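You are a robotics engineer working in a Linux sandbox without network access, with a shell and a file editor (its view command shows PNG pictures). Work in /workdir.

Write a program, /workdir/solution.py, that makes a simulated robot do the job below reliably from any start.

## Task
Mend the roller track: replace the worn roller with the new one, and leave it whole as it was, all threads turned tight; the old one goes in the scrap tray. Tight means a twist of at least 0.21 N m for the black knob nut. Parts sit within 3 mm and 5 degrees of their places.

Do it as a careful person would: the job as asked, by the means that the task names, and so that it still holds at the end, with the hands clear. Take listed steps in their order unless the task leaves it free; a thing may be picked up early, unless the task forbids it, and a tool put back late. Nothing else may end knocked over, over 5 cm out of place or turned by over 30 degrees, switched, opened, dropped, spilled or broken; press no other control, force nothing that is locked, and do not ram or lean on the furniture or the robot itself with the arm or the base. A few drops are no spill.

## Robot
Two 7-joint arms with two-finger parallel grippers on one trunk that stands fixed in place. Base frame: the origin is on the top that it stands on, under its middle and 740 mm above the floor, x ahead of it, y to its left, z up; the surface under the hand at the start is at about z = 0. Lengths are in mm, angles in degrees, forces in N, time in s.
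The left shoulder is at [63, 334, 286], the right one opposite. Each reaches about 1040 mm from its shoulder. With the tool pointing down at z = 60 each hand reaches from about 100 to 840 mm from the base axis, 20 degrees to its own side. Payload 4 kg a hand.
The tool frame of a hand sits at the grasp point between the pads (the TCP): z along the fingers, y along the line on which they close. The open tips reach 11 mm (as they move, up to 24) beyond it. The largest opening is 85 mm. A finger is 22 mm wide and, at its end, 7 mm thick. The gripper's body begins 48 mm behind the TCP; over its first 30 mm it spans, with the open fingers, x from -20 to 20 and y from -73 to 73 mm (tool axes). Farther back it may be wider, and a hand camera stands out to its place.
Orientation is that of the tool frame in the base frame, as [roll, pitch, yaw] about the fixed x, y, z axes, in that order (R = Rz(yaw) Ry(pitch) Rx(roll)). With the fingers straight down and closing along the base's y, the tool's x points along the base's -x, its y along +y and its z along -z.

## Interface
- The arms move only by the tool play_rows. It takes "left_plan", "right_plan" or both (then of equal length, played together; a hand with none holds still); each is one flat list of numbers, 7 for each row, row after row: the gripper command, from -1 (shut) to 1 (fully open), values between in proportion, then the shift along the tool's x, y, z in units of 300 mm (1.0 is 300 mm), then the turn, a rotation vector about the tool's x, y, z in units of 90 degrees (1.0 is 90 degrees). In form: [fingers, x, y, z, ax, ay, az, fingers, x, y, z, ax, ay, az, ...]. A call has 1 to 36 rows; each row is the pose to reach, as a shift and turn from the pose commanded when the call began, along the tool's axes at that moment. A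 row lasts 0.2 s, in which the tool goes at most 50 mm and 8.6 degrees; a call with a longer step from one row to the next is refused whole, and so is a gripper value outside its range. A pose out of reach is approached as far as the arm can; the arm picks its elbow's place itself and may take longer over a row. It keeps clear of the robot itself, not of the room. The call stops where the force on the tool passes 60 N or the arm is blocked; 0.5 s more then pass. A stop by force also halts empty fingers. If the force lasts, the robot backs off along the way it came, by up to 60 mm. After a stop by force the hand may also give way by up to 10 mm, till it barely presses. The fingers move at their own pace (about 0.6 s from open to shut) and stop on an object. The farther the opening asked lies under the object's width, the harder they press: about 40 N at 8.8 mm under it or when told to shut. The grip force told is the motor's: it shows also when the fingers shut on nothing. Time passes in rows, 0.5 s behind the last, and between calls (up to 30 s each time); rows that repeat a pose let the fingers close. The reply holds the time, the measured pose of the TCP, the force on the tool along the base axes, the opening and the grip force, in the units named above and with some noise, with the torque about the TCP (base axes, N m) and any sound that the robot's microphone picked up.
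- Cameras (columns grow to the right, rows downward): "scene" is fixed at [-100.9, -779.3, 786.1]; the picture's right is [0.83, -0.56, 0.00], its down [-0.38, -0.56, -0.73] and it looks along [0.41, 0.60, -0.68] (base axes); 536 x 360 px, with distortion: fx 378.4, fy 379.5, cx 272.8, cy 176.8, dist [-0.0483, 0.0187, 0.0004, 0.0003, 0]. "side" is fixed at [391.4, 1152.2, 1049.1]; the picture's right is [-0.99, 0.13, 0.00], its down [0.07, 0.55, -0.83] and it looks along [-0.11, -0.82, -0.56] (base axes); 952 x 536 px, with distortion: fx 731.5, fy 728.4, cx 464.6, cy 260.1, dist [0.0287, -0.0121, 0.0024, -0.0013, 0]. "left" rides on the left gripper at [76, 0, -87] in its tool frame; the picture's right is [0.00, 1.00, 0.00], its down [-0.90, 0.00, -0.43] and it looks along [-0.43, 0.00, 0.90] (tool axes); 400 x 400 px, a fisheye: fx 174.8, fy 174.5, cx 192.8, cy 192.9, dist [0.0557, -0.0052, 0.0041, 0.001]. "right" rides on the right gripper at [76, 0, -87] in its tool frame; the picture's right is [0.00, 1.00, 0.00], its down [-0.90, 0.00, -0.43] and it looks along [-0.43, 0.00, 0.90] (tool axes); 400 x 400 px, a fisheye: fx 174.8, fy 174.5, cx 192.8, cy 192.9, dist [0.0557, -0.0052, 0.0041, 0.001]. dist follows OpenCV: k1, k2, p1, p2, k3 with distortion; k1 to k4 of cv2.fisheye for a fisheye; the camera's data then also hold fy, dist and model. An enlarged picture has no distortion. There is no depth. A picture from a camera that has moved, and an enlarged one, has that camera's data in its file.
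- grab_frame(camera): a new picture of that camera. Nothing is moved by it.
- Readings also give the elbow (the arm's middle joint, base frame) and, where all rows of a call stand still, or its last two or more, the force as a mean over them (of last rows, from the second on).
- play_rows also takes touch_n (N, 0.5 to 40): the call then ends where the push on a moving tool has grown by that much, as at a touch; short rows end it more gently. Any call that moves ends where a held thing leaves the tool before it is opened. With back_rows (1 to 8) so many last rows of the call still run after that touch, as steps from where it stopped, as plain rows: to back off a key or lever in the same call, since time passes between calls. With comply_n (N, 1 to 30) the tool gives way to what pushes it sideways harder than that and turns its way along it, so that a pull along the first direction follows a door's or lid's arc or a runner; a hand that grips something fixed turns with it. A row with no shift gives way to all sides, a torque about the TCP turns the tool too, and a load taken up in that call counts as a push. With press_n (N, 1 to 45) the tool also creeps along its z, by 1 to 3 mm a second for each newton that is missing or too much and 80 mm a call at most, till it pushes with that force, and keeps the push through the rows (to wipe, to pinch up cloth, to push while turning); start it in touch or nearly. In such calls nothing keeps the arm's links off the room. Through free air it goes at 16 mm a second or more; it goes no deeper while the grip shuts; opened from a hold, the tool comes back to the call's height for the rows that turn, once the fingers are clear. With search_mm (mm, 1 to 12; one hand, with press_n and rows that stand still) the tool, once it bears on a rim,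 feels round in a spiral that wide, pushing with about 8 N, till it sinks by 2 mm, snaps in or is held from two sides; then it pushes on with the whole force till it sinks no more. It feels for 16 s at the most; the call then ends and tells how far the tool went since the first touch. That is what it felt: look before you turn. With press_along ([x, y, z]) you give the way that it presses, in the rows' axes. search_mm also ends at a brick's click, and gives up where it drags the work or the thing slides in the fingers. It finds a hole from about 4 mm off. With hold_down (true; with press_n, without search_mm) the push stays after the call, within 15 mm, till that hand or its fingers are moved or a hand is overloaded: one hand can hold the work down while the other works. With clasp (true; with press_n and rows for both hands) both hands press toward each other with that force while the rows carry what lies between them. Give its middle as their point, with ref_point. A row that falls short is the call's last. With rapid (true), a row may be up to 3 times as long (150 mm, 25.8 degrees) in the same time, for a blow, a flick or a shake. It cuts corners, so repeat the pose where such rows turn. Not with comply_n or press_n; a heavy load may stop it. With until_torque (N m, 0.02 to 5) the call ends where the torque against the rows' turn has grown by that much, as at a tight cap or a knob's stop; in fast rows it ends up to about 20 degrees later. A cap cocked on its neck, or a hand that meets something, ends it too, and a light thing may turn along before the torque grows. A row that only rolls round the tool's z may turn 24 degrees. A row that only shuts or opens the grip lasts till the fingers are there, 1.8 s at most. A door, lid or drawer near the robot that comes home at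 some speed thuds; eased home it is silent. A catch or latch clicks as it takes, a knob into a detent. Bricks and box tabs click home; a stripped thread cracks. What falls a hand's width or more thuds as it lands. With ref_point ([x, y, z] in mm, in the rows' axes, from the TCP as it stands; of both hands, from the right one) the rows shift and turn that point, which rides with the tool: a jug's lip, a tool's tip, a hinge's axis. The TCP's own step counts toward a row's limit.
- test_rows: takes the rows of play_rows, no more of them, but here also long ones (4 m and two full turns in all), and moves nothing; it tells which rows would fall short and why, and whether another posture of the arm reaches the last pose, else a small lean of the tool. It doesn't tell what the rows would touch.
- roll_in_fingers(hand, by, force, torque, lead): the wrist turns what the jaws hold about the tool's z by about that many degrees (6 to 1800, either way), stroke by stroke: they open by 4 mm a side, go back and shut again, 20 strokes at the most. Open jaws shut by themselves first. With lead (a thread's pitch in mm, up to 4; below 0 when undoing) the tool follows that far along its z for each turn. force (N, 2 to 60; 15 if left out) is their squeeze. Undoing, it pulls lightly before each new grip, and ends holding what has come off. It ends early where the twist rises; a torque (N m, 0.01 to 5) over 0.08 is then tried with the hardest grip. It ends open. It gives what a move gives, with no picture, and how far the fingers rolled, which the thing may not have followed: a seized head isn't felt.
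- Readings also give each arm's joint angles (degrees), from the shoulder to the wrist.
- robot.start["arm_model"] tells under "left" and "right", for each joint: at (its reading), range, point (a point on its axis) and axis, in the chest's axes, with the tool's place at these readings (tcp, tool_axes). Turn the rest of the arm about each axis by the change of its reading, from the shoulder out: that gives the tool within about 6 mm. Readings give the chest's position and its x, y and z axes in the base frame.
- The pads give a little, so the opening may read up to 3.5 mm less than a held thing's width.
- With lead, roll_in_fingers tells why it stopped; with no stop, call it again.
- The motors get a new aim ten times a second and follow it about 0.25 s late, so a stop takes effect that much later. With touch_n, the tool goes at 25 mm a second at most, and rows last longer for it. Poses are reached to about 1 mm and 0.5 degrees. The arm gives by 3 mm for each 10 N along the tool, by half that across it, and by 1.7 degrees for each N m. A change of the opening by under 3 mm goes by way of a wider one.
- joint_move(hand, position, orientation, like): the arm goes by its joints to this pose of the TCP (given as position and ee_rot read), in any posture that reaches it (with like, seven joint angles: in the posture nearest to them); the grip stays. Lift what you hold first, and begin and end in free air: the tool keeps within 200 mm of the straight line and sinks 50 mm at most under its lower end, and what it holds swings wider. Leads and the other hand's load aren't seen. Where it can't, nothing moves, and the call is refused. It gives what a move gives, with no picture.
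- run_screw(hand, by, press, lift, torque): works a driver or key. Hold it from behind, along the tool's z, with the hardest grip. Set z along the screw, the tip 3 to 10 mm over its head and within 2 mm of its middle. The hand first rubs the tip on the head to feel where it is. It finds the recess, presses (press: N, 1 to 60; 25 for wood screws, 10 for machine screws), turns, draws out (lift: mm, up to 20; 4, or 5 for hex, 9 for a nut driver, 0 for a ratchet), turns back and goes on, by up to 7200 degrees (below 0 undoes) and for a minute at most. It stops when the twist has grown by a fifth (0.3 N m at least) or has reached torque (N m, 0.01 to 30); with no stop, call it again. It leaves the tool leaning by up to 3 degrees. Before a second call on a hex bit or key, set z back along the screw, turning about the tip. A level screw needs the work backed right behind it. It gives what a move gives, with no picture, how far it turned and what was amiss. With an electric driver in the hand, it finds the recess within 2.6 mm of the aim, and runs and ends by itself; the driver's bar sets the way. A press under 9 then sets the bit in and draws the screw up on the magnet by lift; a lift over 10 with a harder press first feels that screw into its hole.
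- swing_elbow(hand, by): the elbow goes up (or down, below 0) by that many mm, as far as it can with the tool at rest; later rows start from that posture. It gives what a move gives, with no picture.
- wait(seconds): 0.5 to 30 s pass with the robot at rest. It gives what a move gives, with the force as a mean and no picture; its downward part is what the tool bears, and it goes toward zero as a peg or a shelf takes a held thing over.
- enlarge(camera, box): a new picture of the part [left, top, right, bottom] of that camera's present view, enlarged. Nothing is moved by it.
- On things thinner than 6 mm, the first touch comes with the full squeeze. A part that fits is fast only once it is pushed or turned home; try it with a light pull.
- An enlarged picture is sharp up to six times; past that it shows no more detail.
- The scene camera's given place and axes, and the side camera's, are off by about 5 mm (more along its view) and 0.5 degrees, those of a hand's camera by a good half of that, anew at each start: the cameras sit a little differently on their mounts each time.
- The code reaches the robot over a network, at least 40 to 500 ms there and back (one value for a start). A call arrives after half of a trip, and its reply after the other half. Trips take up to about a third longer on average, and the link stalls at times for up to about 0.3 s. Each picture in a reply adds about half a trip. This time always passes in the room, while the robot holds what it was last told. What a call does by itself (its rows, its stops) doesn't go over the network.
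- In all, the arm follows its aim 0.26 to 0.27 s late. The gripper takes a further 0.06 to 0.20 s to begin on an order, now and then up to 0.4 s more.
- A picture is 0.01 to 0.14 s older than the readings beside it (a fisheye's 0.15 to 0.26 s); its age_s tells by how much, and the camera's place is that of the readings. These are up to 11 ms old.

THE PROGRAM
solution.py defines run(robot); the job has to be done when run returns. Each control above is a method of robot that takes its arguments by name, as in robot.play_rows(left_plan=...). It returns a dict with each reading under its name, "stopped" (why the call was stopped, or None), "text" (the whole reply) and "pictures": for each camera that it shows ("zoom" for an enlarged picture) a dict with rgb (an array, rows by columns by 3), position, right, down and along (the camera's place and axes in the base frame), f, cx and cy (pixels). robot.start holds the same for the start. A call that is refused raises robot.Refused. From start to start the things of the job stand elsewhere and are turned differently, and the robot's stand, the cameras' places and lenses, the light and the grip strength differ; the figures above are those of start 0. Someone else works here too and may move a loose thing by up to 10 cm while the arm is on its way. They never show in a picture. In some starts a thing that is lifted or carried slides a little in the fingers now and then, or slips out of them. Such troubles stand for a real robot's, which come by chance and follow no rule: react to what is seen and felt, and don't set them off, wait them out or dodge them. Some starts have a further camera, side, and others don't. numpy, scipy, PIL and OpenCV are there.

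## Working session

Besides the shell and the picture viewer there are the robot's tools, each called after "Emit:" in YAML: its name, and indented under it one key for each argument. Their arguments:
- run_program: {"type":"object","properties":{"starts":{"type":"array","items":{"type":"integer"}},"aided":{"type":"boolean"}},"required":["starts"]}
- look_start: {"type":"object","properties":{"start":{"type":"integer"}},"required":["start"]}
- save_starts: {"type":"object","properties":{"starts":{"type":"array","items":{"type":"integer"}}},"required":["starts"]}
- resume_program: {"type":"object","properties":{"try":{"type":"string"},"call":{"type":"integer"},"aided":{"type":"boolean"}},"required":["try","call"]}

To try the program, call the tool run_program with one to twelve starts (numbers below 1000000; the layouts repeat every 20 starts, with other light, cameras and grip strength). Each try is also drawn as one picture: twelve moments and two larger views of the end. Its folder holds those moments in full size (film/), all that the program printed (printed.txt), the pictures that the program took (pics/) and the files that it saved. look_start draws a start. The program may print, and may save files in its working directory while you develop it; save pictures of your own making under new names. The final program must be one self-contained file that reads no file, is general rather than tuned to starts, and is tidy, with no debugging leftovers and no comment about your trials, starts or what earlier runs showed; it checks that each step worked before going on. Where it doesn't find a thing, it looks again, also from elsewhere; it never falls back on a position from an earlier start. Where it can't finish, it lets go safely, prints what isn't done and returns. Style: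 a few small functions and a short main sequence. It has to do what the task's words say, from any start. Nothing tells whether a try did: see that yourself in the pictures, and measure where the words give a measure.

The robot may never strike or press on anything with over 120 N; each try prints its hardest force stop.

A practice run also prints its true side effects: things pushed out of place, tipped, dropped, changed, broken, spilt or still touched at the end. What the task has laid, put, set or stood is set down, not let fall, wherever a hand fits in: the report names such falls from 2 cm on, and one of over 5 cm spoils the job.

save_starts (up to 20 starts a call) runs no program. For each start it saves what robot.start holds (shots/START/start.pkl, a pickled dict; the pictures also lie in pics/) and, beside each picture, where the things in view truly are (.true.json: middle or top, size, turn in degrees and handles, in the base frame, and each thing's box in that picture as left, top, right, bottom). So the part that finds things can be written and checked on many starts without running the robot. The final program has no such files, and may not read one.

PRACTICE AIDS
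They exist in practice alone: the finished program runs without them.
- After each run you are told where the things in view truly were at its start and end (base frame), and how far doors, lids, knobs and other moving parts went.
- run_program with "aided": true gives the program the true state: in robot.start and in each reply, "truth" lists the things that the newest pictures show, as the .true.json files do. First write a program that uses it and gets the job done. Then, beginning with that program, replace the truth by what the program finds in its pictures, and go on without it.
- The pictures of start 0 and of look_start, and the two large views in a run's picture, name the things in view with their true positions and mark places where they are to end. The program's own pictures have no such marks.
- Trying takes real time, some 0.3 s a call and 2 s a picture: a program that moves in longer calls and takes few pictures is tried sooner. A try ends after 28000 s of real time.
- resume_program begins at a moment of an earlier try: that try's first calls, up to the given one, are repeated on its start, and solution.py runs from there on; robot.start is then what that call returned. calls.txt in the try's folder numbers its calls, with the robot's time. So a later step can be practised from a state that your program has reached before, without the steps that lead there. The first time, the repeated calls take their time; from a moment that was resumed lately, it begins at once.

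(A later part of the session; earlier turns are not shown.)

View /workdir/runs/020_start4/film.png

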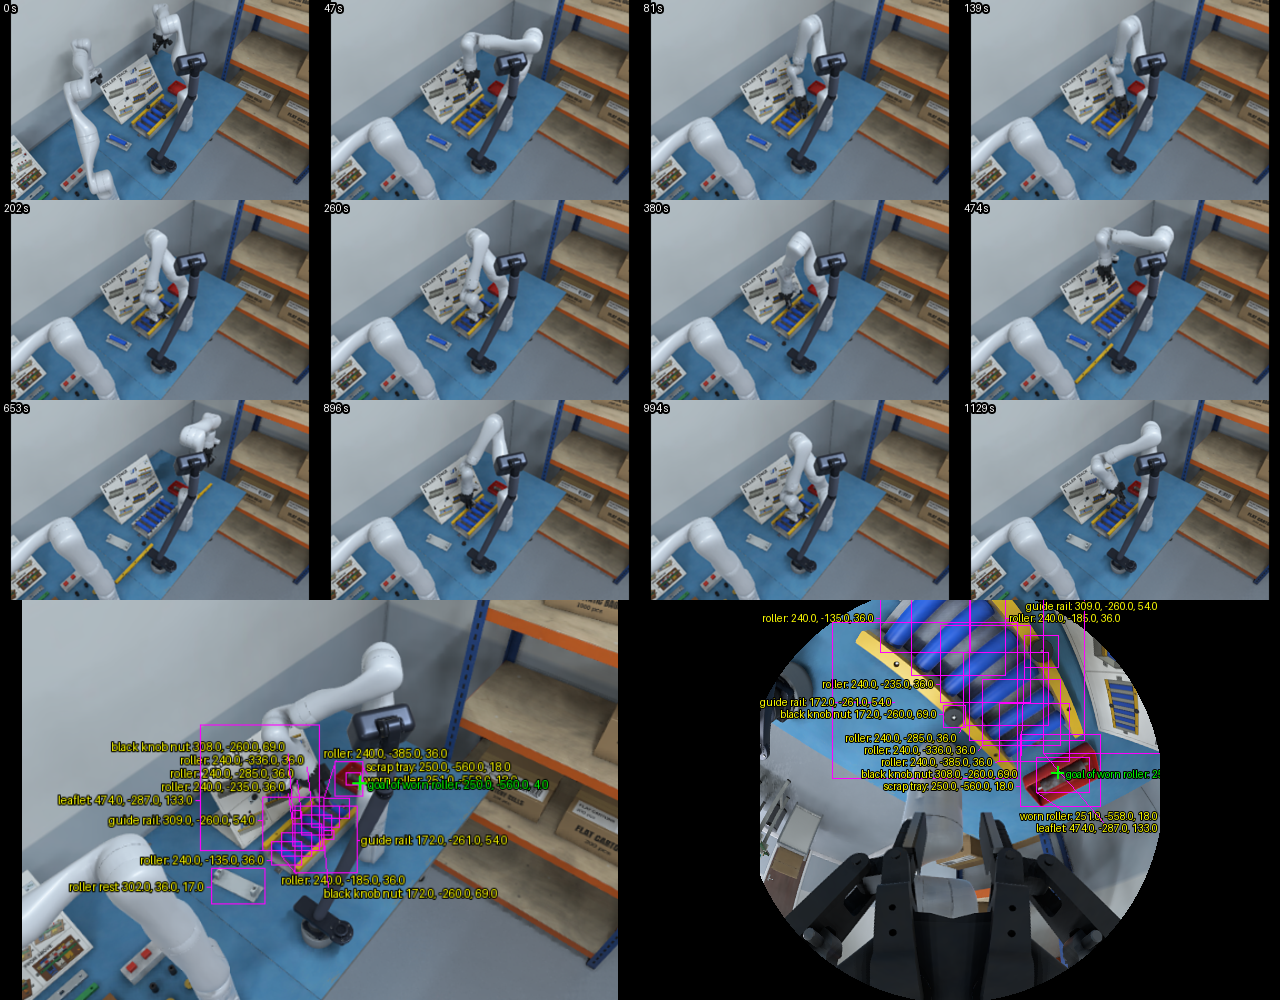

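```bash
cd /workdir && grep -v ' twist \|take_posture.*True\|until_torque' runs/020_start4/log.txt | awk '$1>560 && $1<780' | cut -c1-260
```

```text
 561.6   choose new roller pick [306.   36.3  45.3  11.3  12.   -0. ] place [ 242.5 -334.8   53.3   -0.1   12.    -0. ] target [ 239.7 -334.8   36.    -0.1    0.     0. ]
 564.4   fit v032 roller guess [303.2  35.7  28.   11.3   0.    0. ] -> [302.3  34.8  28.   11.1   0.    0. ] sup 1.00 ('TRUE', [303.0, 35.0, 28.0], -79.0, 90) 
 564.4   locate roller 1 fits -> [302.3  34.8  28.   11.1   0.    0. ] ('TRUE', [303.0, 35.0, 28.0], -79.0, 90)
 569.4    f 15 ['touch_n'] [305.3  36.2  45.1  11.   12.    0. ] lag [-0.2 -0.8  0.2] F [-0.1, 0.3, 0.3] Tz -0.01 gap 37.6 0.0 J [ 56  44   9  98 -18  50 -26]  
 570.6   fit v033 roller guess [302.3  34.8  28.   11.1   0.    0. ] -> [302.6  35.3  28.2  11.1  -0.3   0. ] sup 1.00 ('TRUE', [303.0, 36.0, 28.0], -79.0, 90) 
 574.6    f 15 ['touch_n'] [304.6  36.  118.2  11.   12.    0. ] lag [ 0.5 -0.6 -0.9] F [0.2, -0.1, -1.1] Tz 0.0 gap 27.8 43.0 J [ 57  36  10  95 -15  60 -29]  
 578.4   fit v034 roller guess [ 239.2 -333.9  100.4    0.     0.    -0.1] -> [ 239.2 -334.   101.     0.1    0.3   -0.1] sup 0.78 ('TRUE', [239.0, -334.0, 101.0], -90.0, 90) 
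 584.4    f 23 ['touch_n'] [ 242.9 -333.9   63.2   -0.    12.    -0.1] lag [ -0.4  -0.9 -14.9] F [0.5, -0.3, -0.2] Tz -0.06 gap 27.8 42.7 J [ 13  24  19 142 -14  27  18] stopped in row 20 (right hand): the force on the tool changed by as much as was asked; the
 590.0    f 3 ['press_n', 'search_mm', 'press_along'] [ 242.8 -335.8   53.    -0.    12.1    0.6] lag [ 0.1  1.9 10.2] F [-0.8, 0.3, -0.8] Tz 0.02 gap 27.8 42.4 J [ 10  26  16 143 -16  25  21] stopped in row 3 (right hand): it sank and bears again, or is held 
 590.0   lower  True
 592.4   fit v035 roller guess [ 239.7 -334.8   36.    -0.1    0.     0. ] -> [ 239.1 -335.5   36.    -0.2    0.     0. ] sup 0.86 ('TRUE', [240.0, -336.0, 36.0], -90.0, 90) 
 592.4 > survey  {'wide': False}
 606.7   fit v038 guide rail guess [  76.  -656.     8.   -90.1    0.     0. ] -> [  73.7 -654.5    8.   -89.2    0.     0. ] sup 0.59 ('TRUE', [76.0, -656.0, 8.0], -90.0, 0) 
 606.7   locate guide rail 4 fits -> [  73.7 -654.5    8.   -89.2    0.     0. ] ('TRUE', [76.0, -656.0, 8.0], -90.0, 0)
 606.7 > put_in far rail 
 618.9   choose far rail pick [  73.7 -654.5   27.5  -89.2    0.    -0. ] place [ 307.7 -259.9   73.5  -90.1    0.     0. ] target [ 307.7 -259.9   54.   -90.1    0.     0. ]
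 621.6   fit v039 guide rail guess [  73.7 -654.5    8.   -89.2    0.     0. ] -> [  75.7 -655.6    8.   -90.2    0.     0. ] sup 1.00 ('TRUE', [76.0, -656.0, 8.0], -90.0, 0) 
 621.6   locate guide rail 1 fits -> [  75.7 -655.6    8.   -90.2    0.     0. ] ('TRUE', [76.0, -656.0, 8.0], -90.0, 0)
 627.3    f 19 ['touch_n'] [  74.9 -655.6   26.7  -90.1    0.    -0.1] lag [0.8 0.  0.8] F [0.4, 0.2, 0.2] Tz -0.05 gap 27.6 0.2 J [-82  34   7 129 -13  18  10]  
 628.6 !! Trouble: the far rail is not in the fingers.
 628.6 > recover  
 631.4 > survey  {'wide': False}
 642.5   fit v042 guide rail guess [  75.7 -655.6    8.   -90.2    0.     0. ] -> [ 118.9 -634.3    8.   -92.1    0.     0. ] sup 0.11 ('TRUE', [123.0, -611.0, 8.0], -92.0, 0) 
 642.5   locate guide rail 4 fits -> [ 120.2 -609.5    8.   -92.     0.     0. ] ('TRUE', [123.0, -611.0, 8.0], -92.0, 0)
 642.5 > put_in far rail 
 653.4   choose far rail pick [ 120.2 -609.5   27.5  -92.     0.    -0. ] place [ 307.7 -259.9   73.5  -90.1    0.     0. ] target [ 307.7 -259.9   54.   -90.1    0.     0. ]
 656.2   fit v043 guide rail guess [ 120.2 -609.5    8.   -92.     0.     0. ] -> [ 122.4 -610.7    8.   -92.2    0.     0. ] sup 1.00 ('TRUE', [123.0, -611.0, 8.0], -92.0, 0) 
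 656.2   locate guide rail 1 fits -> [ 122.4 -610.7    8.   -92.2    0.     0. ] ('TRUE', [123.0, -611.0, 8.0], -92.0, 0)
 662.0    f 19 ['touch_n'] [ 122.6 -611.3   26.5  -92.4    0.    -0.1] lag [-0.2  0.6  1. ] F [-0.1, -0.3, -0.2] Tz -0.02 gap 27.8 0.0 J [-77  32   0 136  -1  12 -14]  
 663.0   fit v044 guide rail guess [ 122.4 -610.7    8.   -92.2    0.     0. ] -> [ 122.1 -610.9    8.3  -92.3   -0.5    0. ] sup 1.00 ('TRUE', [123.0, -611.0, 8.0], -92.0, 0) 
 667.7    f 19 ['touch_n'] [ 122.1 -610.8  119.4  -92.4    0.    -0.1] lag [0.3 0.1 0.1] F [-0.1, 0.7, -1.2] Tz -0.01 gap 18.1 42.4 J [-78  16  -1 131   1  34 -16]  
 671.9   fit v045 guide rail guess [ 307.4 -261.    99.3  -90.1    0.1    0. ] -> [ 307.  -260.9   99.5  -90.2   -0.6    0. ] sup 1.00 ('TRUE', [307.0, -261.0, 100.0], -90.0, 0) 
 676.3    f 17 ['touch_n'] [ 307.8 -259.2   88.8  -90.1    0.1    0. ] lag [ -0.1  -0.7 -20.3] F [0.6, -0.7, -0.2] Tz 0.01 gap 18.1 42.7 J [   6   19  -12  138    9   24 -115] stopped in row 12 (right hand): the force on the tool changed by as much as was aske
 679.5    f 3 ['press_n', 'search_mm', 'press_along'] [ 308.4 -260.6   72.9  -90.    -0.1   -0.3] lag [-0.6  1.4 15.9] F [0.2, -0.8, 0.6] Tz 0.04 gap 18.1 42.5 J [   8   22  -10  139   10   20 -116] stopped in row 3 (right hand): it sank and bears again, or is
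 679.5   lower  True
 681.7   fit v046 guide rail guess [ 307.7 -259.9   54.   -90.1    0.     0. ] -> [ 307.9 -260.3   54.   -90.1    0.     0. ] sup 1.00 ('TRUE', [309.0, -260.0, 54.0], -90.0, 0) 
 681.7 > survey  {'wide': False}
 697.5   fit v049 guide rail guess [124.   76.    8.  -90.1   0.    0. ] -> [122.6  75.8   8.  -89.7   0.    0. ] sup 0.75 ('TRUE', [124.0, 75.0, 8.0], -90.0, 0) 
 697.5   locate guide rail 1 fits -> [122.6  75.8   8.  -89.7   0.    0. ] ('TRUE', [124.0, 75.0, 8.0], -90.0, 0)
 697.5 > put_in near rail 
 700.5   choose near rail pick [122.4 129.3  29.5  90.3  15.   -0. ] place [ 171.8 -206.3   75.6   89.9   15.    -0. ] target [ 171.7 -259.8   54.   -90.1    0.     0. ]
 703.3   fit v050 guide rail guess [122.6  75.8   8.  -89.7   0.    0. ] -> [124.   75.4   8.  -90.    0.    0. ] sup 1.00 ('TRUE', [124.0, 75.0, 8.0], -90.0, 0) 
 703.3   locate guide rail 1 fits -> [124.   75.4   8.  -90.    0.    0. ] ('TRUE', [124.0, 75.0, 8.0], -90.0, 0)
 709.0    f 19 ['touch_n'] [123.2 128.8  28.4  90.2  15.    0.2] lag [0.8 0.1 1.1] F [0.0, 0.2, -0.7] Tz -0.04 gap 28.2 0.0 J [88 50  8 86 -5 59 11]  
 710.1   fit v051 guide rail guess [124.   75.4   8.  -90.    0.    0. ] -> [123.7  75.3   8.2 -89.9  -0.2  -0. ] sup 0.87 ('TRUE', [124.0, 75.0, 8.0], -90.0, 0) 
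 714.8    f 19 ['touch_n'] [124.1 128.1 121.6  90.1  15.    0. ] lag [-0.1  0.8 -0.1] F [0.0, 0.7, -0.6] Tz 0.03 gap 17.9 42.4 J [88 42  9 82 -4 71 11]  
 718.4   fit v052 guide rail guess [ 170.5 -259.3   99.5  -89.9    0.    -0. ] -> [ 170.6 -259.6   99.8  -90.    -0.2    0. ] sup 0.87 ('TRUE', [171.0, -260.0, 100.0], -90.0, 0) 
 723.9    f 17 ['touch_n'] [ 171.5 -206.8   75.1   90.1   15.1    0. ] lag [ 0.3  0.5 -4.5] F [-0.8, -0.5, -1.5] Tz -0.03 gap 17.9 42.5 J [ 73  21  15 144   5  28  27] stopped in row 17 (right hand): the force on the tool changed by as much as was asked; the c
 723.9   lower  True
 726.3   fit v053 guide rail guess [ 171.7 -259.8   54.   -90.1    0.     0. ] -> [ 171.3 -260.6   54.   -90.1    0.     0. ] sup 0.90 ('TRUE', [172.0, -261.0, 54.0], -90.0, 0) 
 726.3 > survey  {'wide': False}
 738.0   fit v056 black knob nut guess [172.   76.    7.5 134.9   0.    0. ] -> [171.5  77.5   7.5 134.9   0.    0. ] sup 0.94 ('TRUE', [172.0, 77.0, 8.0], -38.0, 0) 
 738.0   locate black knob nut 1 fits -> [171.5  77.5   7.5 134.9   0.    0. ] ('TRUE', [172.0, 77.0, 8.0], -38.0, 0)
 738.0 > screw_on far knob 
 745.5   choose far knob pick [171.5  77.5  26.   44.9   0.   -0. ] place [ 307.7 -259.9   94.    29.9    0.    -0. ] target [ 307.7 -259.9   75.5   29.9    0.     0. ]
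 748.3   fit v057 black knob nut guess [171.5  77.5   7.5 134.9   0.    0. ] -> [171.4  77.6   7.5 134.9   0.    0. ] sup 0.94 ('TRUE', [172.0, 77.0, 8.0], -38.0, 0) 
 748.3   locate black knob nut 1 fits -> [171.4  77.6   7.5 134.9   0.    0. ] ('TRUE', [172.0, 77.0, 8.0], -38.0, 0)
 754.0    f 19 ['touch_n'] [170.4  78.   26.5  44.8  -0.1  -0.2] lag [ 1.  -0.4 -0.5] F [-0.6, -0.8, -0.2] Tz 0.0 gap 37.9 0.1 J [ 74  40  -2 111   2  29 -32]  
 759.6    f 19 ['touch_n'] [170.4  77.5 119.4  44.8   0.2  -0.1] lag [ 1.   0.1 -0.9] F [0.4, 0.1, -0.3] Tz 0.0 gap 28.0 42.7 J [ 73  29  -3 107   2  44 -32]  
 763.5   fit v058 black knob nut guess [ 307.5 -262.6  100.5   30.     0.    -0.2] -> [ 307.6 -262.9  100.7   30.     0.    -0.2] sup 0.44 ('TRUE', [307.0, -262.0, 101.0], -51.0, 5) 
 766.9    f 10 ['touch_n'] [ 306.6 -259.5  102.1   30.     0.    -0.2] lag [  1.1  -0.4 -13.1] F [-0.8, 0.1, 1.2] Tz 0.0 gap 28.0 43.1 J [ 22  15   8 138  -4  27  19] stopped in row 7 (right hand): the force on the tool changed by as much as was asked; the com
 770.3    f 3 ['press_n', 'search_mm', 'press_along'] [ 307.5 -260.    92.8   29.9   -0.1   -0.4] lag [-0.9  0.5  9.3] F [0.6, -1.5, -0.4] Tz -0.04 gap 27.6 43.1 J [ 22  17   8 138  -5  25  19] stopped in row 3 (right hand): it sank and bears again, or is held
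 770.3   lower  True
```

Emit:
run_program:
  starts: [109,110,111,112,115,117,118,120,122,123,124,134]
  aided: true

```text
start 109: the program ran to its end; ended at 1103 s after 356 calls; force stops 0; side effects: none; picture: runs/021_start109/film.png
truly, at the start (base frame, mm): roller middle [240.0, -285.0, 36.0], turned -90.0 degrees; roller middle [240.0, -335.0, 36.0], turned -90.0 degrees; roller middle [240.0, -385.0, 36.0], turned -90.0 degrees; roller middle [240.0, -435.0, 36.0], turned -90.0 degrees; roller middle [146.0, -110.0, 28.0], turned -98.0 degrees; roller middle [240.0, -535.0, 36.0], turned -90.0 degrees; guide rail middle [172.0, -410.0, 54.0], turned -90.0 degrees; guide rail middle [308.0, -410.0, 54.0], turned -90.0 degrees; black knob nut middle [172.0, -410.0, 70.0], turned -90.0 degrees; black knob nut middle [308.0, -410.0, 70.0], turned -90.0 degrees; worn roller middle [240.0, -485.0, 36.0], turned -90.0 degrees; scrap tray top [250.0, -710.0, 4.0], turned -90.0 degrees; leaflet middle [468.0, -377.0, 133.0], turned -95.0 degrees; signal lamp middle [320.0, 120.0, 45.0], turned -90.0 degrees; contact head middle [320.0, 170.0, 29.0], turned -90.0 degrees; scrap tray middle [250.0, -710.0, 18.0], turned -90.0 degrees
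truly, at the end (base frame, mm): roller middle [240.0, -285.0, 36.0], turned -90.0 degrees; roller middle [240.0, -335.0, 36.0], turned -90.0 degrees; roller middle [240.0, -385.0, 36.0], turned -90.0 degrees; roller middle [240.0, -435.0, 36.0], turned -90.0 degrees; roller middle [240.0, -485.0, 36.0], turned -90.0 degrees; roller middle [240.0, -535.0, 36.0], turned -90.0 degrees; guide rail middle [172.0, -410.0, 54.0], turned -90.0 degrees; guide rail middle [308.0, -410.0, 54.0], turned -90.0 degrees; black knob nut middle [172.0, -410.0, 69.0], turned -125.0 degrees; black knob nut middle [308.0, -410.0, 69.0], turned -88.0 degrees; worn roller middle [251.0, -708.0, 18.0], turned -90.0 degrees; scrap tray top [250.0, -710.0, 4.0], turned -90.0 degrees; leaflet middle [468.0, -377.0, 133.0], turned -95.0 degrees; scrap tray middle [250.0, -710.0, 18.0], turned -90.0 degrees; roller rest middle [146.0, -109.0, 17.0], turned -98.0 degrees; yellow cell nest middle [225.0, 742.0, 6.0], turned -90.0 degrees
 
END 1103.1 searches 1

start 110: the program ran to its end; ended at 1096 s after 354 calls; force stops 0; side effects: none; picture: runs/021_start110/film.png
truly, at the start (base frame, mm): roller middle [290.0, -85.0, 36.0], turned -90.0 degrees; roller middle [290.0, -135.0, 36.0], turned -90.0 degrees; roller middle [290.0, -185.0, 36.0], turned -90.0 degrees; roller middle [290.0, -235.0, 36.0], turned -90.0 degrees; roller middle [292.0, 39.0, 28.0], turned -98.0 degrees; roller middle [290.0, -335.0, 36.0], turned -90.0 degrees; guide rail middle [222.0, -210.0, 54.0], turned -90.0 degrees; guide rail middle [358.0, -210.0, 54.0], turned -90.0 degrees; black knob nut middle [222.0, -210.0, 70.0], turned -90.0 degrees; black knob nut middle [358.0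, -210.0, 70.0], turned -90.0 degrees; worn roller middle [290.0, -285.0, 36.0], turned -90.0 degrees; scrap tray top [300.0, -510.0, 4.0], turned -90.0 degrees; leaflet middle [552.0, -77.0, 133.0], turned -87.0 degrees; scrap tray middle [300.0, -510.0, 18.0], turned -90.0 degrees; roller rest middle [292.0, 40.0, 17.0], turned -98.0 degrees
truly, at the end (base frame, mm): roller middle [290.0, -85.0, 36.0], turned -90.0 degrees; roller middle [290.0, -135.0, 36.0], turned -90.0 degrees; roller middle [290.0, -185.0, 36.0], turned -90.0 degrees; roller middle [290.0, -235.0, 36.0], turned -90.0 degrees; roller middle [289.0, -285.0, 36.0], turned -90.0 degrees; roller middle [290.0, -335.0, 36.0], turned -90.0 degrees; guide rail middle [221.0, -210.0, 54.0], turned -90.0 degrees; guide rail middle [358.0, -210.0, 54.0], turned -90.0 degrees; black knob nut middle [222.0, -210.0, 69.0], turned -99.0 degrees; black knob nut middle [358.0, -210.0, 69.0], turned -129.0 degrees; worn roller middle [300.0, -512.0, 18.0], turned -90.0 degrees; scrap tray top [300.0, -510.0, 4.0], turned -90.0 degrees; roller rest middle [292.0, 40.0, 17.0], turned -98.0 degrees; leaflet middle [552.0, -77.0, 133.0], turned -87.0 degrees; scrap tray middle [300.0, -510.0, 18.0], turned -90.0 degrees
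 
END 1095.6 searches 1

start 111: the program ran to its end; ended at 1129 s after 358 calls; force stops 0; side effects: none; picture: runs/021_start111/film.png
truly, at the start (base frame, mm): roller middle [290.0, -135.0, 36.0], turned -90.0 degrees; roller middle [290.0, -185.0, 36.0], turned -90.0 degrees; roller middle [290.0, -235.0, 36.0], turned -90.0 degrees; roller middle [290.0, -285.0, 36.0], turned -90.0 degrees; roller middle [242.0, 32.0, 28.0], turned -68.0 degrees; roller middle [290.0, -385.0, 36.0], turned -90.0 degrees; guide rail middle [222.0, -260.0, 54.0], turned -90.0 degrees; guide rail middle [358.0, -260.0, 54.0], turned -90.0 degrees; black knob nut middle [222.0, -260.0, 70.0], turned -90.0 degrees; black knob nut middle [358.0, -260.0, 70.0], turned -90.0 degrees; worn roller middle [290.0, -335.0, 36.0], turned -90.0 degrees; scrap tray top [300.0, -560.0, 4.0], turned -90.0 degrees; leaflet middle [555.0, -164.0, 133.0], turned -80.0 degrees; scrap tray middle [300.0, -560.0, 18.0], turned -90.0 degrees; roller rest middle [242.0, 32.0, 17.0], turned -68.0 degrees
truly, at the end (base frame, mm): roller middle [290.0, -135.0, 36.0], turned -90.0 degrees; roller middle [290.0, -185.0, 36.0], turned -90.0 degrees; roller middle [290.0, -235.0, 36.0], turned -90.0 degrees; roller middle [290.0, -285.0, 36.0], turned -90.0 degrees; roller middle [289.0, -335.0, 36.0], turned -90.0 degrees; roller middle [290.0, -385.0, 36.0], turned -90.0 degrees; guide rail middle [222.0, -261.0, 54.0], turned -90.0 degrees; guide rail middle [358.0, -260.0, 54.0], turned -90.0 degrees; black knob nut middle [222.0, -260.0, 69.0], turned -123.0 degrees; black knob nut middle [358.0, -260.0, 69.0], turned -127.0 degrees; worn roller middle [302.0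, -562.0, 18.0], turned -90.0 degrees; scrap tray top [300.0, -560.0, 4.0], turned -90.0 degrees; leaflet middle [555.0, -164.0, 133.0], turned -80.0 degrees; roller rest middle [241.0, 32.0, 17.0], turned -68.0 degrees; scrap tray middle [300.0, -560.0, 18.0], turned -90.0 degrees
 
END 1128.7 searches 1

start 112: the program ran to its end; ended at 1141 s after 361 calls; force stops 0; side effects: none; picture: runs/021_start112/film.png
truly, at the start (base frame, mm): roller middle [290.0, -135.0, 36.0], turned -90.0 degrees; roller middle [290.0, -185.0, 36.0], turned -90.0 degrees; roller middle [290.0, -235.0, 36.0], turned -90.0 degrees; roller middle [290.0, -285.0, 36.0], turned -90.0 degrees; roller middle [423.0, -45.0, 28.0], turned -94.0 degrees; roller middle [290.0, -385.0, 36.0], turned -90.0 degrees; guide rail middle [222.0, -260.0, 54.0], turned -90.0 degrees; guide rail middle [358.0, -260.0, 54.0], turned -90.0 degrees; black knob nut middle [222.0, -260.0, 70.0], turned -90.0 degrees; black knob nut middle [358.0, -260.0, 70.0], turned -90.0 degrees; worn roller middle [290.0, -335.0, 36.0], turned -90.0 degrees; scrap tray top [300.0, -560.0, 4.0], turned -90.0 degrees; leaflet middle [550.0, -377.0, 133.0], turned -92.0 degrees; roller rest middle [423.0, -45.0, 17.0], turned -94.0 degrees; scrap tray middle [300.0, -560.0, 18.0], turned -90.0 degrees
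truly, at the end (base frame, mm): roller middle [290.0, -135.0, 36.0], turned -90.0 degrees; roller middle [290.0, -185.0, 36.0], turned -90.0 degrees; roller middle [290.0, -235.0, 36.0], turned -90.0 degrees; roller middle [290.0, -285.0, 36.0], turned -90.0 degrees; roller middle [291.0, -335.0, 36.0], turned -90.0 degrees; roller middle [290.0, -385.0, 36.0], turned -90.0 degrees; guide rail middle [221.0, -259.0, 54.0], turned -90.0 degrees; guide rail middle [358.0, -261.0, 54.0], turned -90.0 degrees; black knob nut middle [222.0, -260.0, 69.0], turned -9.0 degrees; black knob nut middle [358.0, -260.0, 69.0], turned -79.0 degrees; worn roller middle [301.0, -560.0, 18.0], turned -90.0 degrees; scrap tray top [300.0, -560.0, 4.0], turned -90.0 degrees; leaflet middle [550.0, -377.0, 133.0], turned -92.0 degrees; roller rest middle [423.0, -45.0, 17.0], turned -94.0 degrees; scrap tray middle [300.0, -560.0, 18.0], turned -90.0 degrees
 
END 1140.7 searches 3

start 115: the program ran to its end; ended at 923 s after 315 calls; force stops 0; side effects: none; picture: runs/021_start115/film.png
truly, at the start (base frame, mm): roller middle [290.0, 115.0, 36.0], turned -90.0 degrees; roller middle [290.0, 65.0, 36.0], turned -90.0 degrees; roller middle [290.0, 15.0, 36.0], turned -90.0 degrees; roller middle [290.0, -35.0, 36.0], turned -90.0 degrees; roller middle [290.0, 248.0, 28.0], turned -119.0 degrees; roller middle [290.0, -135.0, 36.0], turned -90.0 degrees; guide rail middle [222.0, -10.0, 54.0], turned -90.0 degrees; guide rail middle [358.0, -10.0, 54.0], turned -90.0 degrees; black knob nut middle [222.0, -10.0, 70.0], turned -90.0 degrees; black knob nut middle [358.0, -10.0, 70.0], turned -90.0 degrees; worn roller middle [290.0, -85.0,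 36.0], turned -90.0 degrees; scrap tray top [300.0, -310.0, 4.0], turned -90.0 degrees; leaflet middle [541.0, 88.0, 133.0], turned -97.0 degrees; roller rest middle [291.0, 248.0, 17.0], turned -119.0 degrees; scrap tray middle [300.0, -310.0, 18.0], turned -90.0 degrees
truly, at the end (base frame, mm): roller middle [290.0, 115.0, 36.0], turned -90.0 degrees; roller middle [290.0, 65.0, 36.0], turned -90.0 degrees; roller middle [290.0, 15.0, 36.0], turned -90.0 degrees; roller middle [290.0, -35.0, 36.0], turned -90.0 degrees; roller middle [290.0, -85.0, 36.0], turned -90.0 degrees; roller middle [290.0, -135.0, 36.0], turned -90.0 degrees; guide rail middle [222.0, -10.0, 54.0], turned -90.0 degrees; guide rail middle [358.0, -11.0, 54.0], turned -90.0 degrees; black knob nut middle [222.0, -10.0, 69.0], turned -154.0 degrees; black knob nut middle [358.0, -10.0, 69.0], turned -78.0 degrees; worn roller middle [300.0, -314.0, 18.0], turned -90.0 degrees; scrap tray top [300.0, -310.0, 4.0], turned -90.0 degrees; roller rest middle [290.0, 247.0, 17.0], turned -119.0 degrees; leaflet middle [542.0, 88.0, 133.0], turned -97.0 degrees; scrap tray middle [300.0, -310.0, 18.0], turned -90.0 degrees; thumb nut middle [225.0, 595.0, 8.0], turned -90.0 degrees
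 
END  922.5 searches 1

start 117: the program ran to its end; ended at 1077 s after 356 calls; force stops 0; side effects: none; picture: runs/021_start117/film.png
truly, at the start (base frame, mm): roller middle [240.0, -285.0, 36.0], turned -90.0 degrees; roller middle [240.0, -335.0, 36.0], turned -90.0 degrees; roller middle [240.0, -385.0, 36.0], turned -90.0 degrees; roller middle [240.0, -435.0, 36.0], turned -90.0 degrees; roller middle [201.0, -97.0, 28.0], turned -74.0 degrees; roller middle [240.0, -535.0, 36.0], turned -90.0 degrees; guide rail middle [172.0, -410.0, 54.0], turned -90.0 degrees; guide rail middle [308.0, -410.0, 54.0], turned -90.0 degrees; black knob nut middle [172.0, -410.0, 70.0], turned -90.0 degrees; black knob nut middle [308.0, -410.0, 70.0], turned -90.0 degrees; worn roller middle [240.0, -485.0, 36.0], turned -90.0 degrees; scrap tray top [250.0, -710.0, 4.0], turned -90.0 degrees; scrap tray middle [250.0, -710.0, 18.0], turned -90.0 degrees; leaflet middle [519.0, -297.0, 133.0], turned -81.0 degrees; signal lamp middle [320.0, 120.0, 45.0], turned -90.0 degrees; contact head middle [320.0, 170.0, 29.0], turned -90.0 degrees
truly, at the end (base frame, mm): roller middle [240.0, -285.0, 36.0], turned -90.0 degrees; roller middle [240.0, -335.0, 36.0], turned -90.0 degrees; roller middle [240.0, -385.0, 36.0], turned -90.0 degrees; roller middle [240.0, -435.0, 36.0], turned -90.0 degrees; roller middle [241.0, -486.0, 36.0], turned -90.0 degrees; roller middle [240.0, -535.0, 36.0], turned -90.0 degrees; guide rail middle [172.0, -410.0, 54.0], turned -90.0 degrees; guide rail middle [308.0, -409.0, 54.0], turned -90.0 degrees; black knob nut middle [172.0, -410.0, 69.0], turned 174.0 degrees; black knob nut middle [308.0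, -410.0, 69.0], turned -87.0 degrees; worn roller middle [251.0, -708.0, 18.0], turned -90.0 degrees; scrap tray top [250.0, -710.0, 4.0], turned -90.0 degrees; scrap tray middle [250.0, -710.0, 18.0], turned -90.0 degrees; leaflet middle [519.0, -297.0, 133.0], turned -81.0 degrees; roller rest middle [202.0, -97.0, 17.0], turned -74.0 degrees; yellow cell nest middle [225.0, 742.0, 6.0], turned -90.0 degrees
 
END 1077.3 searches 1

start 118: the program ran to its end; ended at 966 s after 319 calls; force stops 0; side effects: none; picture: runs/021_start118/film.png
truly, at the start (base frame, mm): roller middle [290.0, 115.0, 36.0], turned -90.0 degrees; roller middle [290.0, 65.0, 36.0], turned -90.0 degrees; roller middle [290.0, 15.0, 36.0], turned -90.0 degrees; roller middle [290.0, -35.0, 36.0], turned -90.0 degrees; roller middle [251.0, 301.0, 28.0], turned -58.0 degrees; roller middle [290.0, -135.0, 36.0], turned -90.0 degrees; guide rail middle [222.0, -10.0, 54.0], turned -90.0 degrees; guide rail middle [358.0, -10.0, 54.0], turned -90.0 degrees; black knob nut middle [222.0, -10.0, 70.0], turned -90.0 degrees; black knob nut middle [358.0, -10.0, 70.0], turned -90.0 degrees; worn roller middle [290.0, -85.0, 36.0], turned -90.0 degrees; scrap tray top [146.0, -83.0, 4.0], turned -179.0 degrees; leaflet middle [575.0, 25.0, 133.0], turned -80.0 degrees; signal lamp middle [370.0, 520.0, 45.0], turned -90.0 degrees; contact head middle [370.0, 570.0, 29.0], turned -90.0 degrees; contact rack middle [370.0, 595.0, 17.0], turned -90.0 degrees
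truly, at the end (base frame, mm): roller middle [290.0, 115.0, 36.0], turned -90.0 degrees; roller middle [290.0, 65.0, 36.0], turned -90.0 degrees; roller middle [290.0, 15.0, 36.0], turned -90.0 degrees; roller middle [290.0, -35.0, 36.0], turned -90.0 degrees; roller middle [289.0, -85.0, 36.0], turned -90.0 degrees; roller middle [290.0, -135.0, 36.0], turned -90.0 degrees; guide rail middle [222.0, -11.0, 54.0], turned -90.0 degrees; guide rail middle [357.0, -9.0, 54.0], turned -90.0 degrees; black knob nut middle [222.0, -10.0, 69.0], turned -73.0 degrees; black knob nut middle [358.0, -10.0, 69.0], turned 12.0 degrees; worn roller middle [152.0, -83.0, 18.0], turned 0.0 degrees; scrap tray top [146.0, -83.0, 4.0], turned -178.0 degrees; scrap tray middle [146.0, -83.0, 18.0], turned -178.0 degrees; leaflet middle [575.0, 25.0, 133.0], turned -80.0 degrees; roller rest middle [251.0, 300.0, 17.0], turned -58.0 degrees; thumb nut middle [225.0, 595.0, 8.0], turned -90.0 degrees
 
END  966.2 searches 5

start 120: the program ran to its end; ended at 1075 s after 354 calls; force stops 0; side effects: none; picture: runs/021_start120/film.png
truly, at the start (base frame, mm): roller middle [290.0, -85.0, 36.0], turned -90.0 degrees; roller middle [290.0, -135.0, 36.0], turned -90.0 degrees; roller middle [290.0, -185.0, 36.0], turned -90.0 degrees; roller middle [290.0, -235.0, 36.0], turned -90.0 degrees; roller middle [256.0, 106.0, 28.0], turned -89.0 degrees; roller middle [290.0, -335.0, 36.0], turned -90.0 degrees; guide rail middle [222.0, -210.0, 54.0], turned -90.0 degrees; guide rail middle [358.0, -210.0, 54.0], turned -90.0 degrees; black knob nut middle [222.0, -210.0, 70.0], turned -90.0 degrees; black knob nut middle [358.0, -210.0, 70.0], turned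 -90.0 degrees; worn roller middle [290.0, -285.0, 36.0], turned -90.0 degrees; scrap tray top [300.0, -510.0, 4.0], turned -90.0 degrees; scrap tray middle [300.0, -510.0, 18.0], turned -90.0 degrees; leaflet middle [537.0, -214.0, 133.0], turned -99.0 degrees; roller rest middle [256.0, 107.0, 17.0], turned -89.0 degrees
truly, at the end (base frame, mm): roller middle [290.0, -85.0, 36.0], turned -90.0 degrees; roller middle [290.0, -135.0, 36.0], turned -90.0 degrees; roller middle [290.0, -185.0, 36.0], turned -90.0 degrees; roller middle [290.0, -235.0, 36.0], turned -90.0 degrees; roller middle [290.0, -285.0, 36.0], turned -90.0 degrees; roller middle [290.0, -335.0, 36.0], turned -90.0 degrees; guide rail middle [222.0, -210.0, 54.0], turned -90.0 degrees; guide rail middle [357.0, -210.0, 54.0], turned -90.0 degrees; black knob nut middle [222.0, -210.0, 69.0], turned 166.0 degrees; black knob nut middle [358.0, -210.0, 69.0], turned -131.0 degrees; worn roller middle [301.0, -512.0, 18.0], turned -90.0 degrees; scrap tray top [300.0, -510.0, 4.0], turned -90.0 degrees; leaflet middle [537.0, -214.0, 133.0], turned -99.0 degrees; scrap tray middle [300.0, -510.0, 18.0], turned -90.0 degrees; roller rest middle [256.0, 106.0, 17.0], turned -89.0 degrees
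 
END 1075.4 searches 2

start 122: the program ran to its end; ended at 955 s after 332 calls; force stops 0; side effects: none; picture: runs/021_start122/film.png
truly, at the start (base frame, mm): roller middle [290.0, 115.0, 36.0], turned -90.0 degrees; roller middle [290.0, 65.0, 36.0], turned -90.0 degrees; roller middle [290.0, 15.0, 36.0], turned -90.0 degrees; roller middle [290.0, -35.0, 36.0], turned -90.0 degrees; roller middle [359.0, 240.0, 28.0], turned -124.0 degrees; roller middle [290.0, -135.0, 36.0], turned -90.0 degrees; guide rail middle [222.0, -10.0, 54.0], turned -90.0 degrees; guide rail middle [358.0, -10.0, 54.0], turned -90.0 degrees; black knob nut middle [222.0, -10.0, 70.0], turned -90.0 degrees; black knob nut middle [358.0, -10.0, 70.0], turned -90.0 degrees; worn roller middle [290.0, -85.0, 36.0], turned -90.0 degrees; scrap tray top [300.0, -310.0, 4.0], turned -90.0 degrees; leaflet middle [560.0, -121.0, 133.0], turned -98.0 degrees; roller rest middle [360.0, 240.0, 17.0], turned -124.0 degrees; scrap tray middle [300.0, -310.0, 18.0], turned -90.0 degrees; signal lamp middle [370.0, 520.0, 45.0], turned -90.0 degrees
truly, at the end (base frame, mm): roller middle [290.0, 115.0, 36.0], turned -90.0 degrees; roller middle [290.0, 65.0, 36.0], turned -90.0 degrees; roller middle [290.0, 15.0, 36.0], turned -90.0 degrees; roller middle [290.0, -35.0, 36.0], turned -90.0 degrees; roller middle [290.0, -85.0, 36.0], turned -90.0 degrees; roller middle [290.0, -135.0, 36.0], turned -90.0 degrees; guide rail middle [221.0, -10.0, 54.0], turned -90.0 degrees; guide rail middle [357.0, -11.0, 54.0], turned -90.0 degrees; black knob nut middle [222.0, -10.0, 69.0], turned -79.0 degrees; black knob nut middle [358.0, -10.0, 69.0], turned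 -70.0 degrees; worn roller middle [300.0, -310.0, 18.0], turned -90.0 degrees; scrap tray top [300.0, -310.0, 4.0], turned -90.0 degrees; roller rest middle [359.0, 239.0, 17.0], turned -124.0 degrees; leaflet middle [560.0, -121.0, 133.0], turned -98.0 degrees; scrap tray middle [300.0, -310.0, 18.0], turned -90.0 degrees; thumb nut middle [225.0, 595.0, 8.0], turned -90.0 degrees
 502.2 Trouble: the far rail is not in the fingers. 
END  955.0 searches 3

start 123: the program ran to its end; ended at 921 s after 317 calls; force stops 0; side effects: none; picture: runs/021_start123/film.png
truly, at the start (base frame, mm): roller middle [240.0, 65.0, 36.0], turned -90.0 degrees; roller middle [240.0, 15.0, 36.0], turned -90.0 degrees; roller middle [240.0, -35.0, 36.0], turned -90.0 degrees; roller middle [240.0, -85.0, 36.0], turned -90.0 degrees; roller middle [129.0, 192.0, 28.0], turned -61.0 degrees; roller middle [240.0, -185.0, 36.0], turned -90.0 degrees; guide rail middle [172.0, -60.0, 54.0], turned -90.0 degrees; guide rail middle [308.0, -60.0, 54.0], turned -90.0 degrees; black knob nut middle [172.0, -60.0, 70.0], turned -90.0 degrees; black knob nut middle [308.0, -60.0, 70.0], turned -90.0 degrees; worn roller middle [240.0, -135.0, 36.0], turned -90.0 degrees; scrap tray top [250.0, -360.0, 4.0], turned -90.0 degrees; leaflet middle [482.0, -10.0, 133.0], turned -87.0 degrees; scrap tray middle [250.0, -360.0, 18.0], turned -90.0 degrees
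truly, at the end (base frame, mm): roller middle [240.0, 65.0, 36.0], turned -90.0 degrees; roller middle [240.0, 15.0, 36.0], turned -90.0 degrees; roller middle [240.0, -35.0, 36.0], turned -90.0 degrees; roller middle [240.0, -85.0, 36.0], turned -90.0 degrees; roller middle [239.0, -134.0, 36.0], turned -90.0 degrees; roller middle [240.0, -185.0, 36.0], turned -90.0 degrees; guide rail middle [172.0, -61.0, 54.0], turned -90.0 degrees; guide rail middle [308.0, -61.0, 54.0], turned -90.0 degrees; black knob nut middle [172.0, -60.0, 69.0], turned -89.0 degrees; black knob nut middle [308.0, -60.0, 69.0], turned -134.0 degrees; worn roller middle [250.0, -362.0, 18.0], turned -90.0 degrees; scrap tray top [250.0, -360.0, 4.0], turned -90.0 degrees; leaflet middle [482.0, -10.0, 133.0], turned -87.0 degrees; roller rest middle [128.0, 192.0, 17.0], turned -61.0 degrees; scrap tray middle [250.0, -360.0, 18.0], turned -90.0 degrees; contact head middle [320.0, 570.0, 29.0], turned -90.0 degrees
 
END  920.5 searches 1

start 124: the program ran to its end; ended at 1145 s after 382 calls; force stops 0; side effects: none; picture: runs/021_start124/film.png
truly, at the start (base frame, mm): roller middle [240.0, -135.0, 36.0], turned -90.0 degrees; roller middle [240.0, -185.0, 36.0], turned -90.0 degrees; roller middle [240.0, -235.0, 36.0], turned -90.0 degrees; roller middle [240.0, -285.0, 36.0], turned -90.0 degrees; roller middle [303.0, 35.0, 28.0], turned -79.0 degrees; roller middle [240.0, -385.0, 36.0], turned -90.0 degrees; guide rail middle [172.0, -260.0, 54.0], turned -90.0 degrees; guide rail middle [308.0, -260.0, 54.0], turned -90.0 degrees; black knob nut middle [172.0, -260.0, 70.0], turned -90.0 degrees; black knob nut middle [308.0, -260.0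, 70.0], turned -90.0 degrees; worn roller middle [240.0, -335.0, 36.0], turned -90.0 degrees; scrap tray top [250.0, -560.0, 4.0], turned -90.0 degrees; scrap tray middle [250.0, -560.0, 18.0], turned -90.0 degrees; leaflet middle [474.0, -287.0, 133.0], turned -92.0 degrees; roller rest middle [303.0, 36.0, 17.0], turned -79.0 degrees; signal lamp middle [320.0, 270.0, 45.0], turned -90.0 degrees
truly, at the end (base frame, mm): roller middle [240.0, -135.0, 36.0], turned -90.0 degrees; roller middle [240.0, -185.0, 36.0], turned -90.0 degrees; roller middle [240.0, -235.0, 36.0], turned -90.0 degrees; roller middle [240.0, -285.0, 36.0], turned -90.0 degrees; roller middle [240.0, -334.0, 36.0], turned -90.0 degrees; roller middle [240.0, -385.0, 36.0], turned -90.0 degrees; guide rail middle [173.0, -260.0, 54.0], turned -90.0 degrees; guide rail middle [307.0, -260.0, 54.0], turned -90.0 degrees; black knob nut middle [172.0, -260.0, 69.0], turned -19.0 degrees; black knob nut middle [308.0, -260.0, 69.0], turned -94.0 degrees; worn roller middle [252.0, -559.0, 18.0], turned -90.0 degrees; scrap tray top [250.0, -560.0, 4.0], turned -90.0 degrees; leaflet middle [474.0, -287.0, 133.0], turned -92.0 degrees; scrap tray middle [250.0, -560.0, 18.0], turned -90.0 degrees; roller rest middle [303.0, 36.0, 17.0], turned -79.0 degrees
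 616.0 Trouble: the far rail is not in the fingers. 
END 1145.1 searches 3

start 134: the program ran to its end; ended at 1152 s after 360 calls; force stops 0; side effects: none; picture: runs/021_start134/film.png
truly, at the start (base frame, mm): roller middle [240.0, -185.0, 36.0], turned -90.0 degrees; roller middle [240.0, -235.0, 36.0], turned -90.0 degrees; roller middle [240.0, -285.0, 36.0], turned -90.0 degrees; roller middle [240.0, -335.0, 36.0], turned -90.0 degrees; roller middle [338.0, -43.0, 28.0], turned -97.0 degrees; roller middle [240.0, -435.0, 36.0], turned -90.0 degrees; guide rail middle [172.0, -310.0, 54.0], turned -90.0 degrees; guide rail middle [308.0, -310.0, 54.0], turned -90.0 degrees; black knob nut middle [172.0, -310.0, 70.0], turned -90.0 degrees; black knob nut middle [308.0, -310.0, 70.0], turned -90.0 degrees; worn roller middle [240.0, -385.0, 36.0], turned -90.0 degrees; scrap tray top [250.0, -610.0, 4.0], turned -90.0 degrees; leaflet middle [498.0, -330.0, 133.0], turned -91.0 degrees; scrap tray middle [250.0, -610.0, 18.0], turned -90.0 degrees; roller rest middle [338.0, -43.0, 17.0], turned -97.0 degrees; signal lamp middle [320.0, 220.0, 45.0], turned -90.0 degrees
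truly, at the end (base frame, mm): roller middle [240.0, -186.0, 36.0], turned -90.0 degrees; roller middle [240.0, -235.0, 36.0], turned -90.0 degrees; roller middle [240.0, -285.0, 36.0], turned -90.0 degrees; roller middle [240.0, -335.0, 36.0], turned -90.0 degrees; roller middle [240.0, -385.0, 36.0], turned -90.0 degrees; roller middle [240.0, -435.0, 36.0], turned -90.0 degrees; guide rail middle [172.0, -309.0, 54.0], turned -90.0 degrees; guide rail middle [308.0, -311.0, 54.0], turned -90.0 degrees; black knob nut middle [172.0, -310.0, 69.0], turned -178.0 degrees; black knob nut middle [308.0, -310.0, 69.0], turned -98.0 degrees; worn roller middle [251.0, -612.0, 18.0], turned -91.0 degrees; scrap tray top [250.0, -610.0, 4.0], turned -90.0 degrees; leaflet middle [498.0, -330.0, 133.0], turned -91.0 degrees; roller rest middle [338.0, -43.0, 17.0], turned -97.0 degrees; scrap tray middle [250.0, -610.0, 18.0], turned -90.0 degrees
 
END 1152.0 searches 4
```

```bash
cd /workdir && for s in 122 124; do t=$(grep '!!' runs/021_start$s/log.txt | head -1 | awk '{print int($1)}'); grep -v ' twist \|take_posture.*True\|until_torque' runs/021_start$s/log.txt | awk -v t=$t '$1>t-25 && $1<t+40' | cut -c1-220; echo; done; grep -c 'unreachable' runs/02[01]_*/log.txt; grep -h 'run_down' runs/02[01]_*/log.txt | awk '{print $5,$6}' | tr '\n' ' '
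```

```text
 487.5   fit v038 guide rail guess [ 364. -512.    8. -180.    0.    0.] -> [ 363.7 -514.3    8.   180.     0.     0. ] sup 0.92 ('TRUE', [364.0, -512.0, 8.0], -180.0, 0) 
 487.5   locate guide rail 1 fits -> [ 363.7 -514.3    8.   180.     0.     0. ] ('TRUE', [364.0, -512.0, 8.0], -180.0, 0)
 487.5 > put_in far rail 
 493.9   choose far rail pick [ 363.7 -514.3   27.5   -0.     0.    -0. ] place [357.3 -10.4  73.5  90.    0.   -0. ] target [357.3 -10.4  54.  -90.    0.    0. ]
 496.6   fit v039 guide rail guess [ 363.7 -514.3    8.   180.     0.     0. ] -> [ 363.1 -512.6    8.  -179.9    0.     0. ] sup 1.00 ('TRUE', [364.0, -512.0, 8.0], -180.0, 0) 
 496.6   locate guide rail 1 fits -> [ 363.1 -512.6    8.  -179.9    0.     0. ] ('TRUE', [364.0, -512.0, 8.0], -180.0, 0)
 502.2    f 19 ['touch_n'] [ 363.7 -513.2   39.6    0.     0.     0. ] lag [ -0.6   0.6 -12.1] F [-0.4, -0.4, 1.0] Tz 0.0 gap 27.7 0.0 J [-31  33   0 124   0  23  32] stopped in row 19 (right hand): the force on the tool
 502.2 !! Trouble: the far rail is not in the fingers.
 502.2 > recover  
 504.8 > survey  {'wide': False}
 515.1   fit v042 guide rail guess [ 363.1 -512.6    8.  -179.9    0.     0. ] -> [ 305.7 -502.6    8.  -179.9    0.     0. ] sup 0.97 ('TRUE', [306.0, -501.0, 8.0], -180.0, 0) 
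 515.1   locate guide rail 1 fits -> [ 305.7 -502.6    8.  -179.9    0.     0. ] ('TRUE', [306.0, -501.0, 8.0], -180.0, 0)
 515.1 > put_in far rail 
 522.1   choose far rail pick [ 305.7 -502.6   27.5    0.1    0.    -0. ] place [357.3 -10.4  73.5  90.    0.   -0. ] target [357.3 -10.4  54.  -90.    0.    0. ]
 524.8   fit v043 guide rail guess [ 305.7 -502.6    8.  -179.9    0.     0. ] -> [ 304.9 -501.2    8.  -179.7    0.     0. ] sup 1.00 ('TRUE', [306.0, -501.0, 8.0], -180.0, 0) 
 524.8   locate guide rail 1 fits -> [ 304.9 -501.2    8.  -179.7    0.     0. ] ('TRUE', [306.0, -501.0, 8.0], -180.0, 0)
 530.5    f 19 ['touch_n'] [ 304.6 -501.7   27.2    0.2   -0.1    0. ] lag [0.3 0.5 0.3] F [-0.3, -0.1, 0.7] Tz 0.02 gap 28.2 0.1 J [-38  32  -3 134   7  14  29]  
 531.5   fit v044 guide rail guess [ 304.9 -501.2    8.  -179.7    0.     0. ] -> [ 304.5 -501.8    8.6 -179.7    0.5    0. ] sup 1.00 ('TRUE', [306.0, -502.0, 8.0], -180.0, 0) 
 536.3    f 19 ['touch_n'] [ 304.8 -500.6  119.8    0.2   -0.1   -0.1] lag [ 0.1 -0.6 -0.3] F [0.5, 0.3, -0.9] Tz 0.0 gap 18.1 34.8 J [-41  17  -7 129   4  34  32]  
 540.9   fit v045 guide rail guess [357.7 -10.  100.4 -90.3  -0.1  -0. ] -> [357.1  -9.8 100.7 -90.    0.5   0. ] sup 1.00 ('TRUE', [358.0, -9.0, 101.0], -90.0, 0) 

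 594.8   fit v038 guide rail guess [  88. -668.    8.  -90.    0.    0.] -> [  87.5 -667.1    8.   -90.2    0.     0. ] sup 0.57 ('TRUE', [87.0, -668.0, 8.0], -90.0, 0) 
 594.8   locate guide rail 4 fits -> [  85.1 -666.8    8.   -89.1    0.     0. ] ('TRUE', [87.0, -668.0, 8.0], -90.0, 0)
 594.8 > put_in far rail 
 606.5   choose far rail pick [  85.1 -666.8   27.5  -89.1    0.    -0. ] place [ 308.4 -259.6   73.5  -90.     0.    -0. ] target [ 308.4 -259.6   54.   -90.     0.     0. ]
 609.2   fit v039 guide rail guess [  85.1 -666.8    8.   -89.1    0.     0. ] -> [  88.  -667.2    8.   -90.1    0.     0. ] sup 1.00 ('TRUE', [87.0, -668.0, 8.0], -90.0, 0) 
 609.2   locate guide rail 1 fits -> [  88.  -667.2    8.   -90.1    0.     0. ] ('TRUE', [87.0, -668.0, 8.0], -90.0, 0)
 614.8    f 19 ['touch_n'] [  87.5 -666.2   27.2  -89.9    0.    -0.1] lag [ 0.5 -1.   0.3] F [1.0, -0.1, 0.1] Tz -0.01 gap 27.3 0.0 J [-84  34   2 127  -3  19  -2]  
 616.0 !! Trouble: the far rail is not in the fingers.
 616.0 > recover  
 618.8 > survey  {'wide': False}
 629.7   fit v042 guide rail guess [  88.  -667.2    8.   -90.1    0.     0. ] -> [  35.  -681.9    8.   -87.6    0.     0. ] sup 0.15 ('TRUE', [32.0, -622.0, 8.0], -88.0, 0) 
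 629.7   locate guide rail 4 fits -> [  28.7 -621.1    8.   -86.     0.     0. ] ('TRUE', [32.0, -622.0, 8.0], -88.0, 0)
 629.7 > put_in far rail 
 641.9   choose far rail pick [  28.7 -621.1   27.5  -86.     0.    -0. ] place [ 308.4 -259.6   73.5  -90.     0.    -0. ] target [ 308.4 -259.6   54.   -90.     0.     0. ]
 644.6   fit v043 guide rail guess [  28.7 -621.1    8.   -86.     0.     0. ] -> [  32.2 -621.4    8.   -87.8    0.     0. ] sup 1.00 ('TRUE', [32.0, -622.0, 8.0], -88.0, 0) 
 644.6   locate guide rail 1 fits -> [  32.2 -621.4    8.   -87.8    0.     0. ] ('TRUE', [32.0, -622.0, 8.0], -88.0, 0)
 650.2    f 19 ['touch_n'] [  31.3 -620.9   27.3  -88.     0.1    0. ] lag [ 0.9 -0.5  0.2] F [-0.2, -0.3, -0.2] Tz 0.0 gap 28.0 0.0 J [-91  32   7 135 -15  14  23]  
 651.4   fit v044 guide rail guess [  32.2 -621.4    8.   -87.8    0.     0. ] -> [  31.9 -621.5    8.3  -87.9   -0.1    0. ] sup 1.00 ('TRUE', [31.0, -622.0, 8.0], -88.0, 0) 

runs/020_start1/log.txt:0
runs/020_start13/log.txt:0
runs/020_start14/log.txt:0
runs/020_start4/log.txt:0
runs/020_start5/log.txt:0
runs/020_start6/log.txt:0
runs/020_start7/log.txt:0
runs/020_start8/log.txt:0
runs/021_start109/log.txt:0
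runs/021_start110/log.txt:0
runs/021_start111/log.txt:0
runs/021_start112/log.txt:0
runs/021_start115/log.txt:0
runs/021_start117/log.txt:0
runs/021_start118/log.txt:0
runs/021_start120/log.txt:0
runs/021_start122/log.txt:0
runs/021_start123/log.txt:0
runs/021_start124/log.txt:0
runs/021_start134/log.txt:0
(True, -53) (True, -58) (True, -51) (True, -38) (True, -46) (True, -39) (True, -66) (True, -47) (True, -46) (True, -76) (True, -75) (True, -44) (True, -51) (True, -127) (True, -38) (True, -70) (True, -38) (True, -55) (True, -71) (True, -80) (True, -61) (True, -51) (True, -56) (True, -46) (True, -45) (True, -47) (True, -43) (True, -55) (True, -46) (True, -55) (True, -46) (True, -90) (True, -41) (True, -62) (True, -56) (True, -41) (True, -75) (True, -47) (True, -40) (True, -48) 
```

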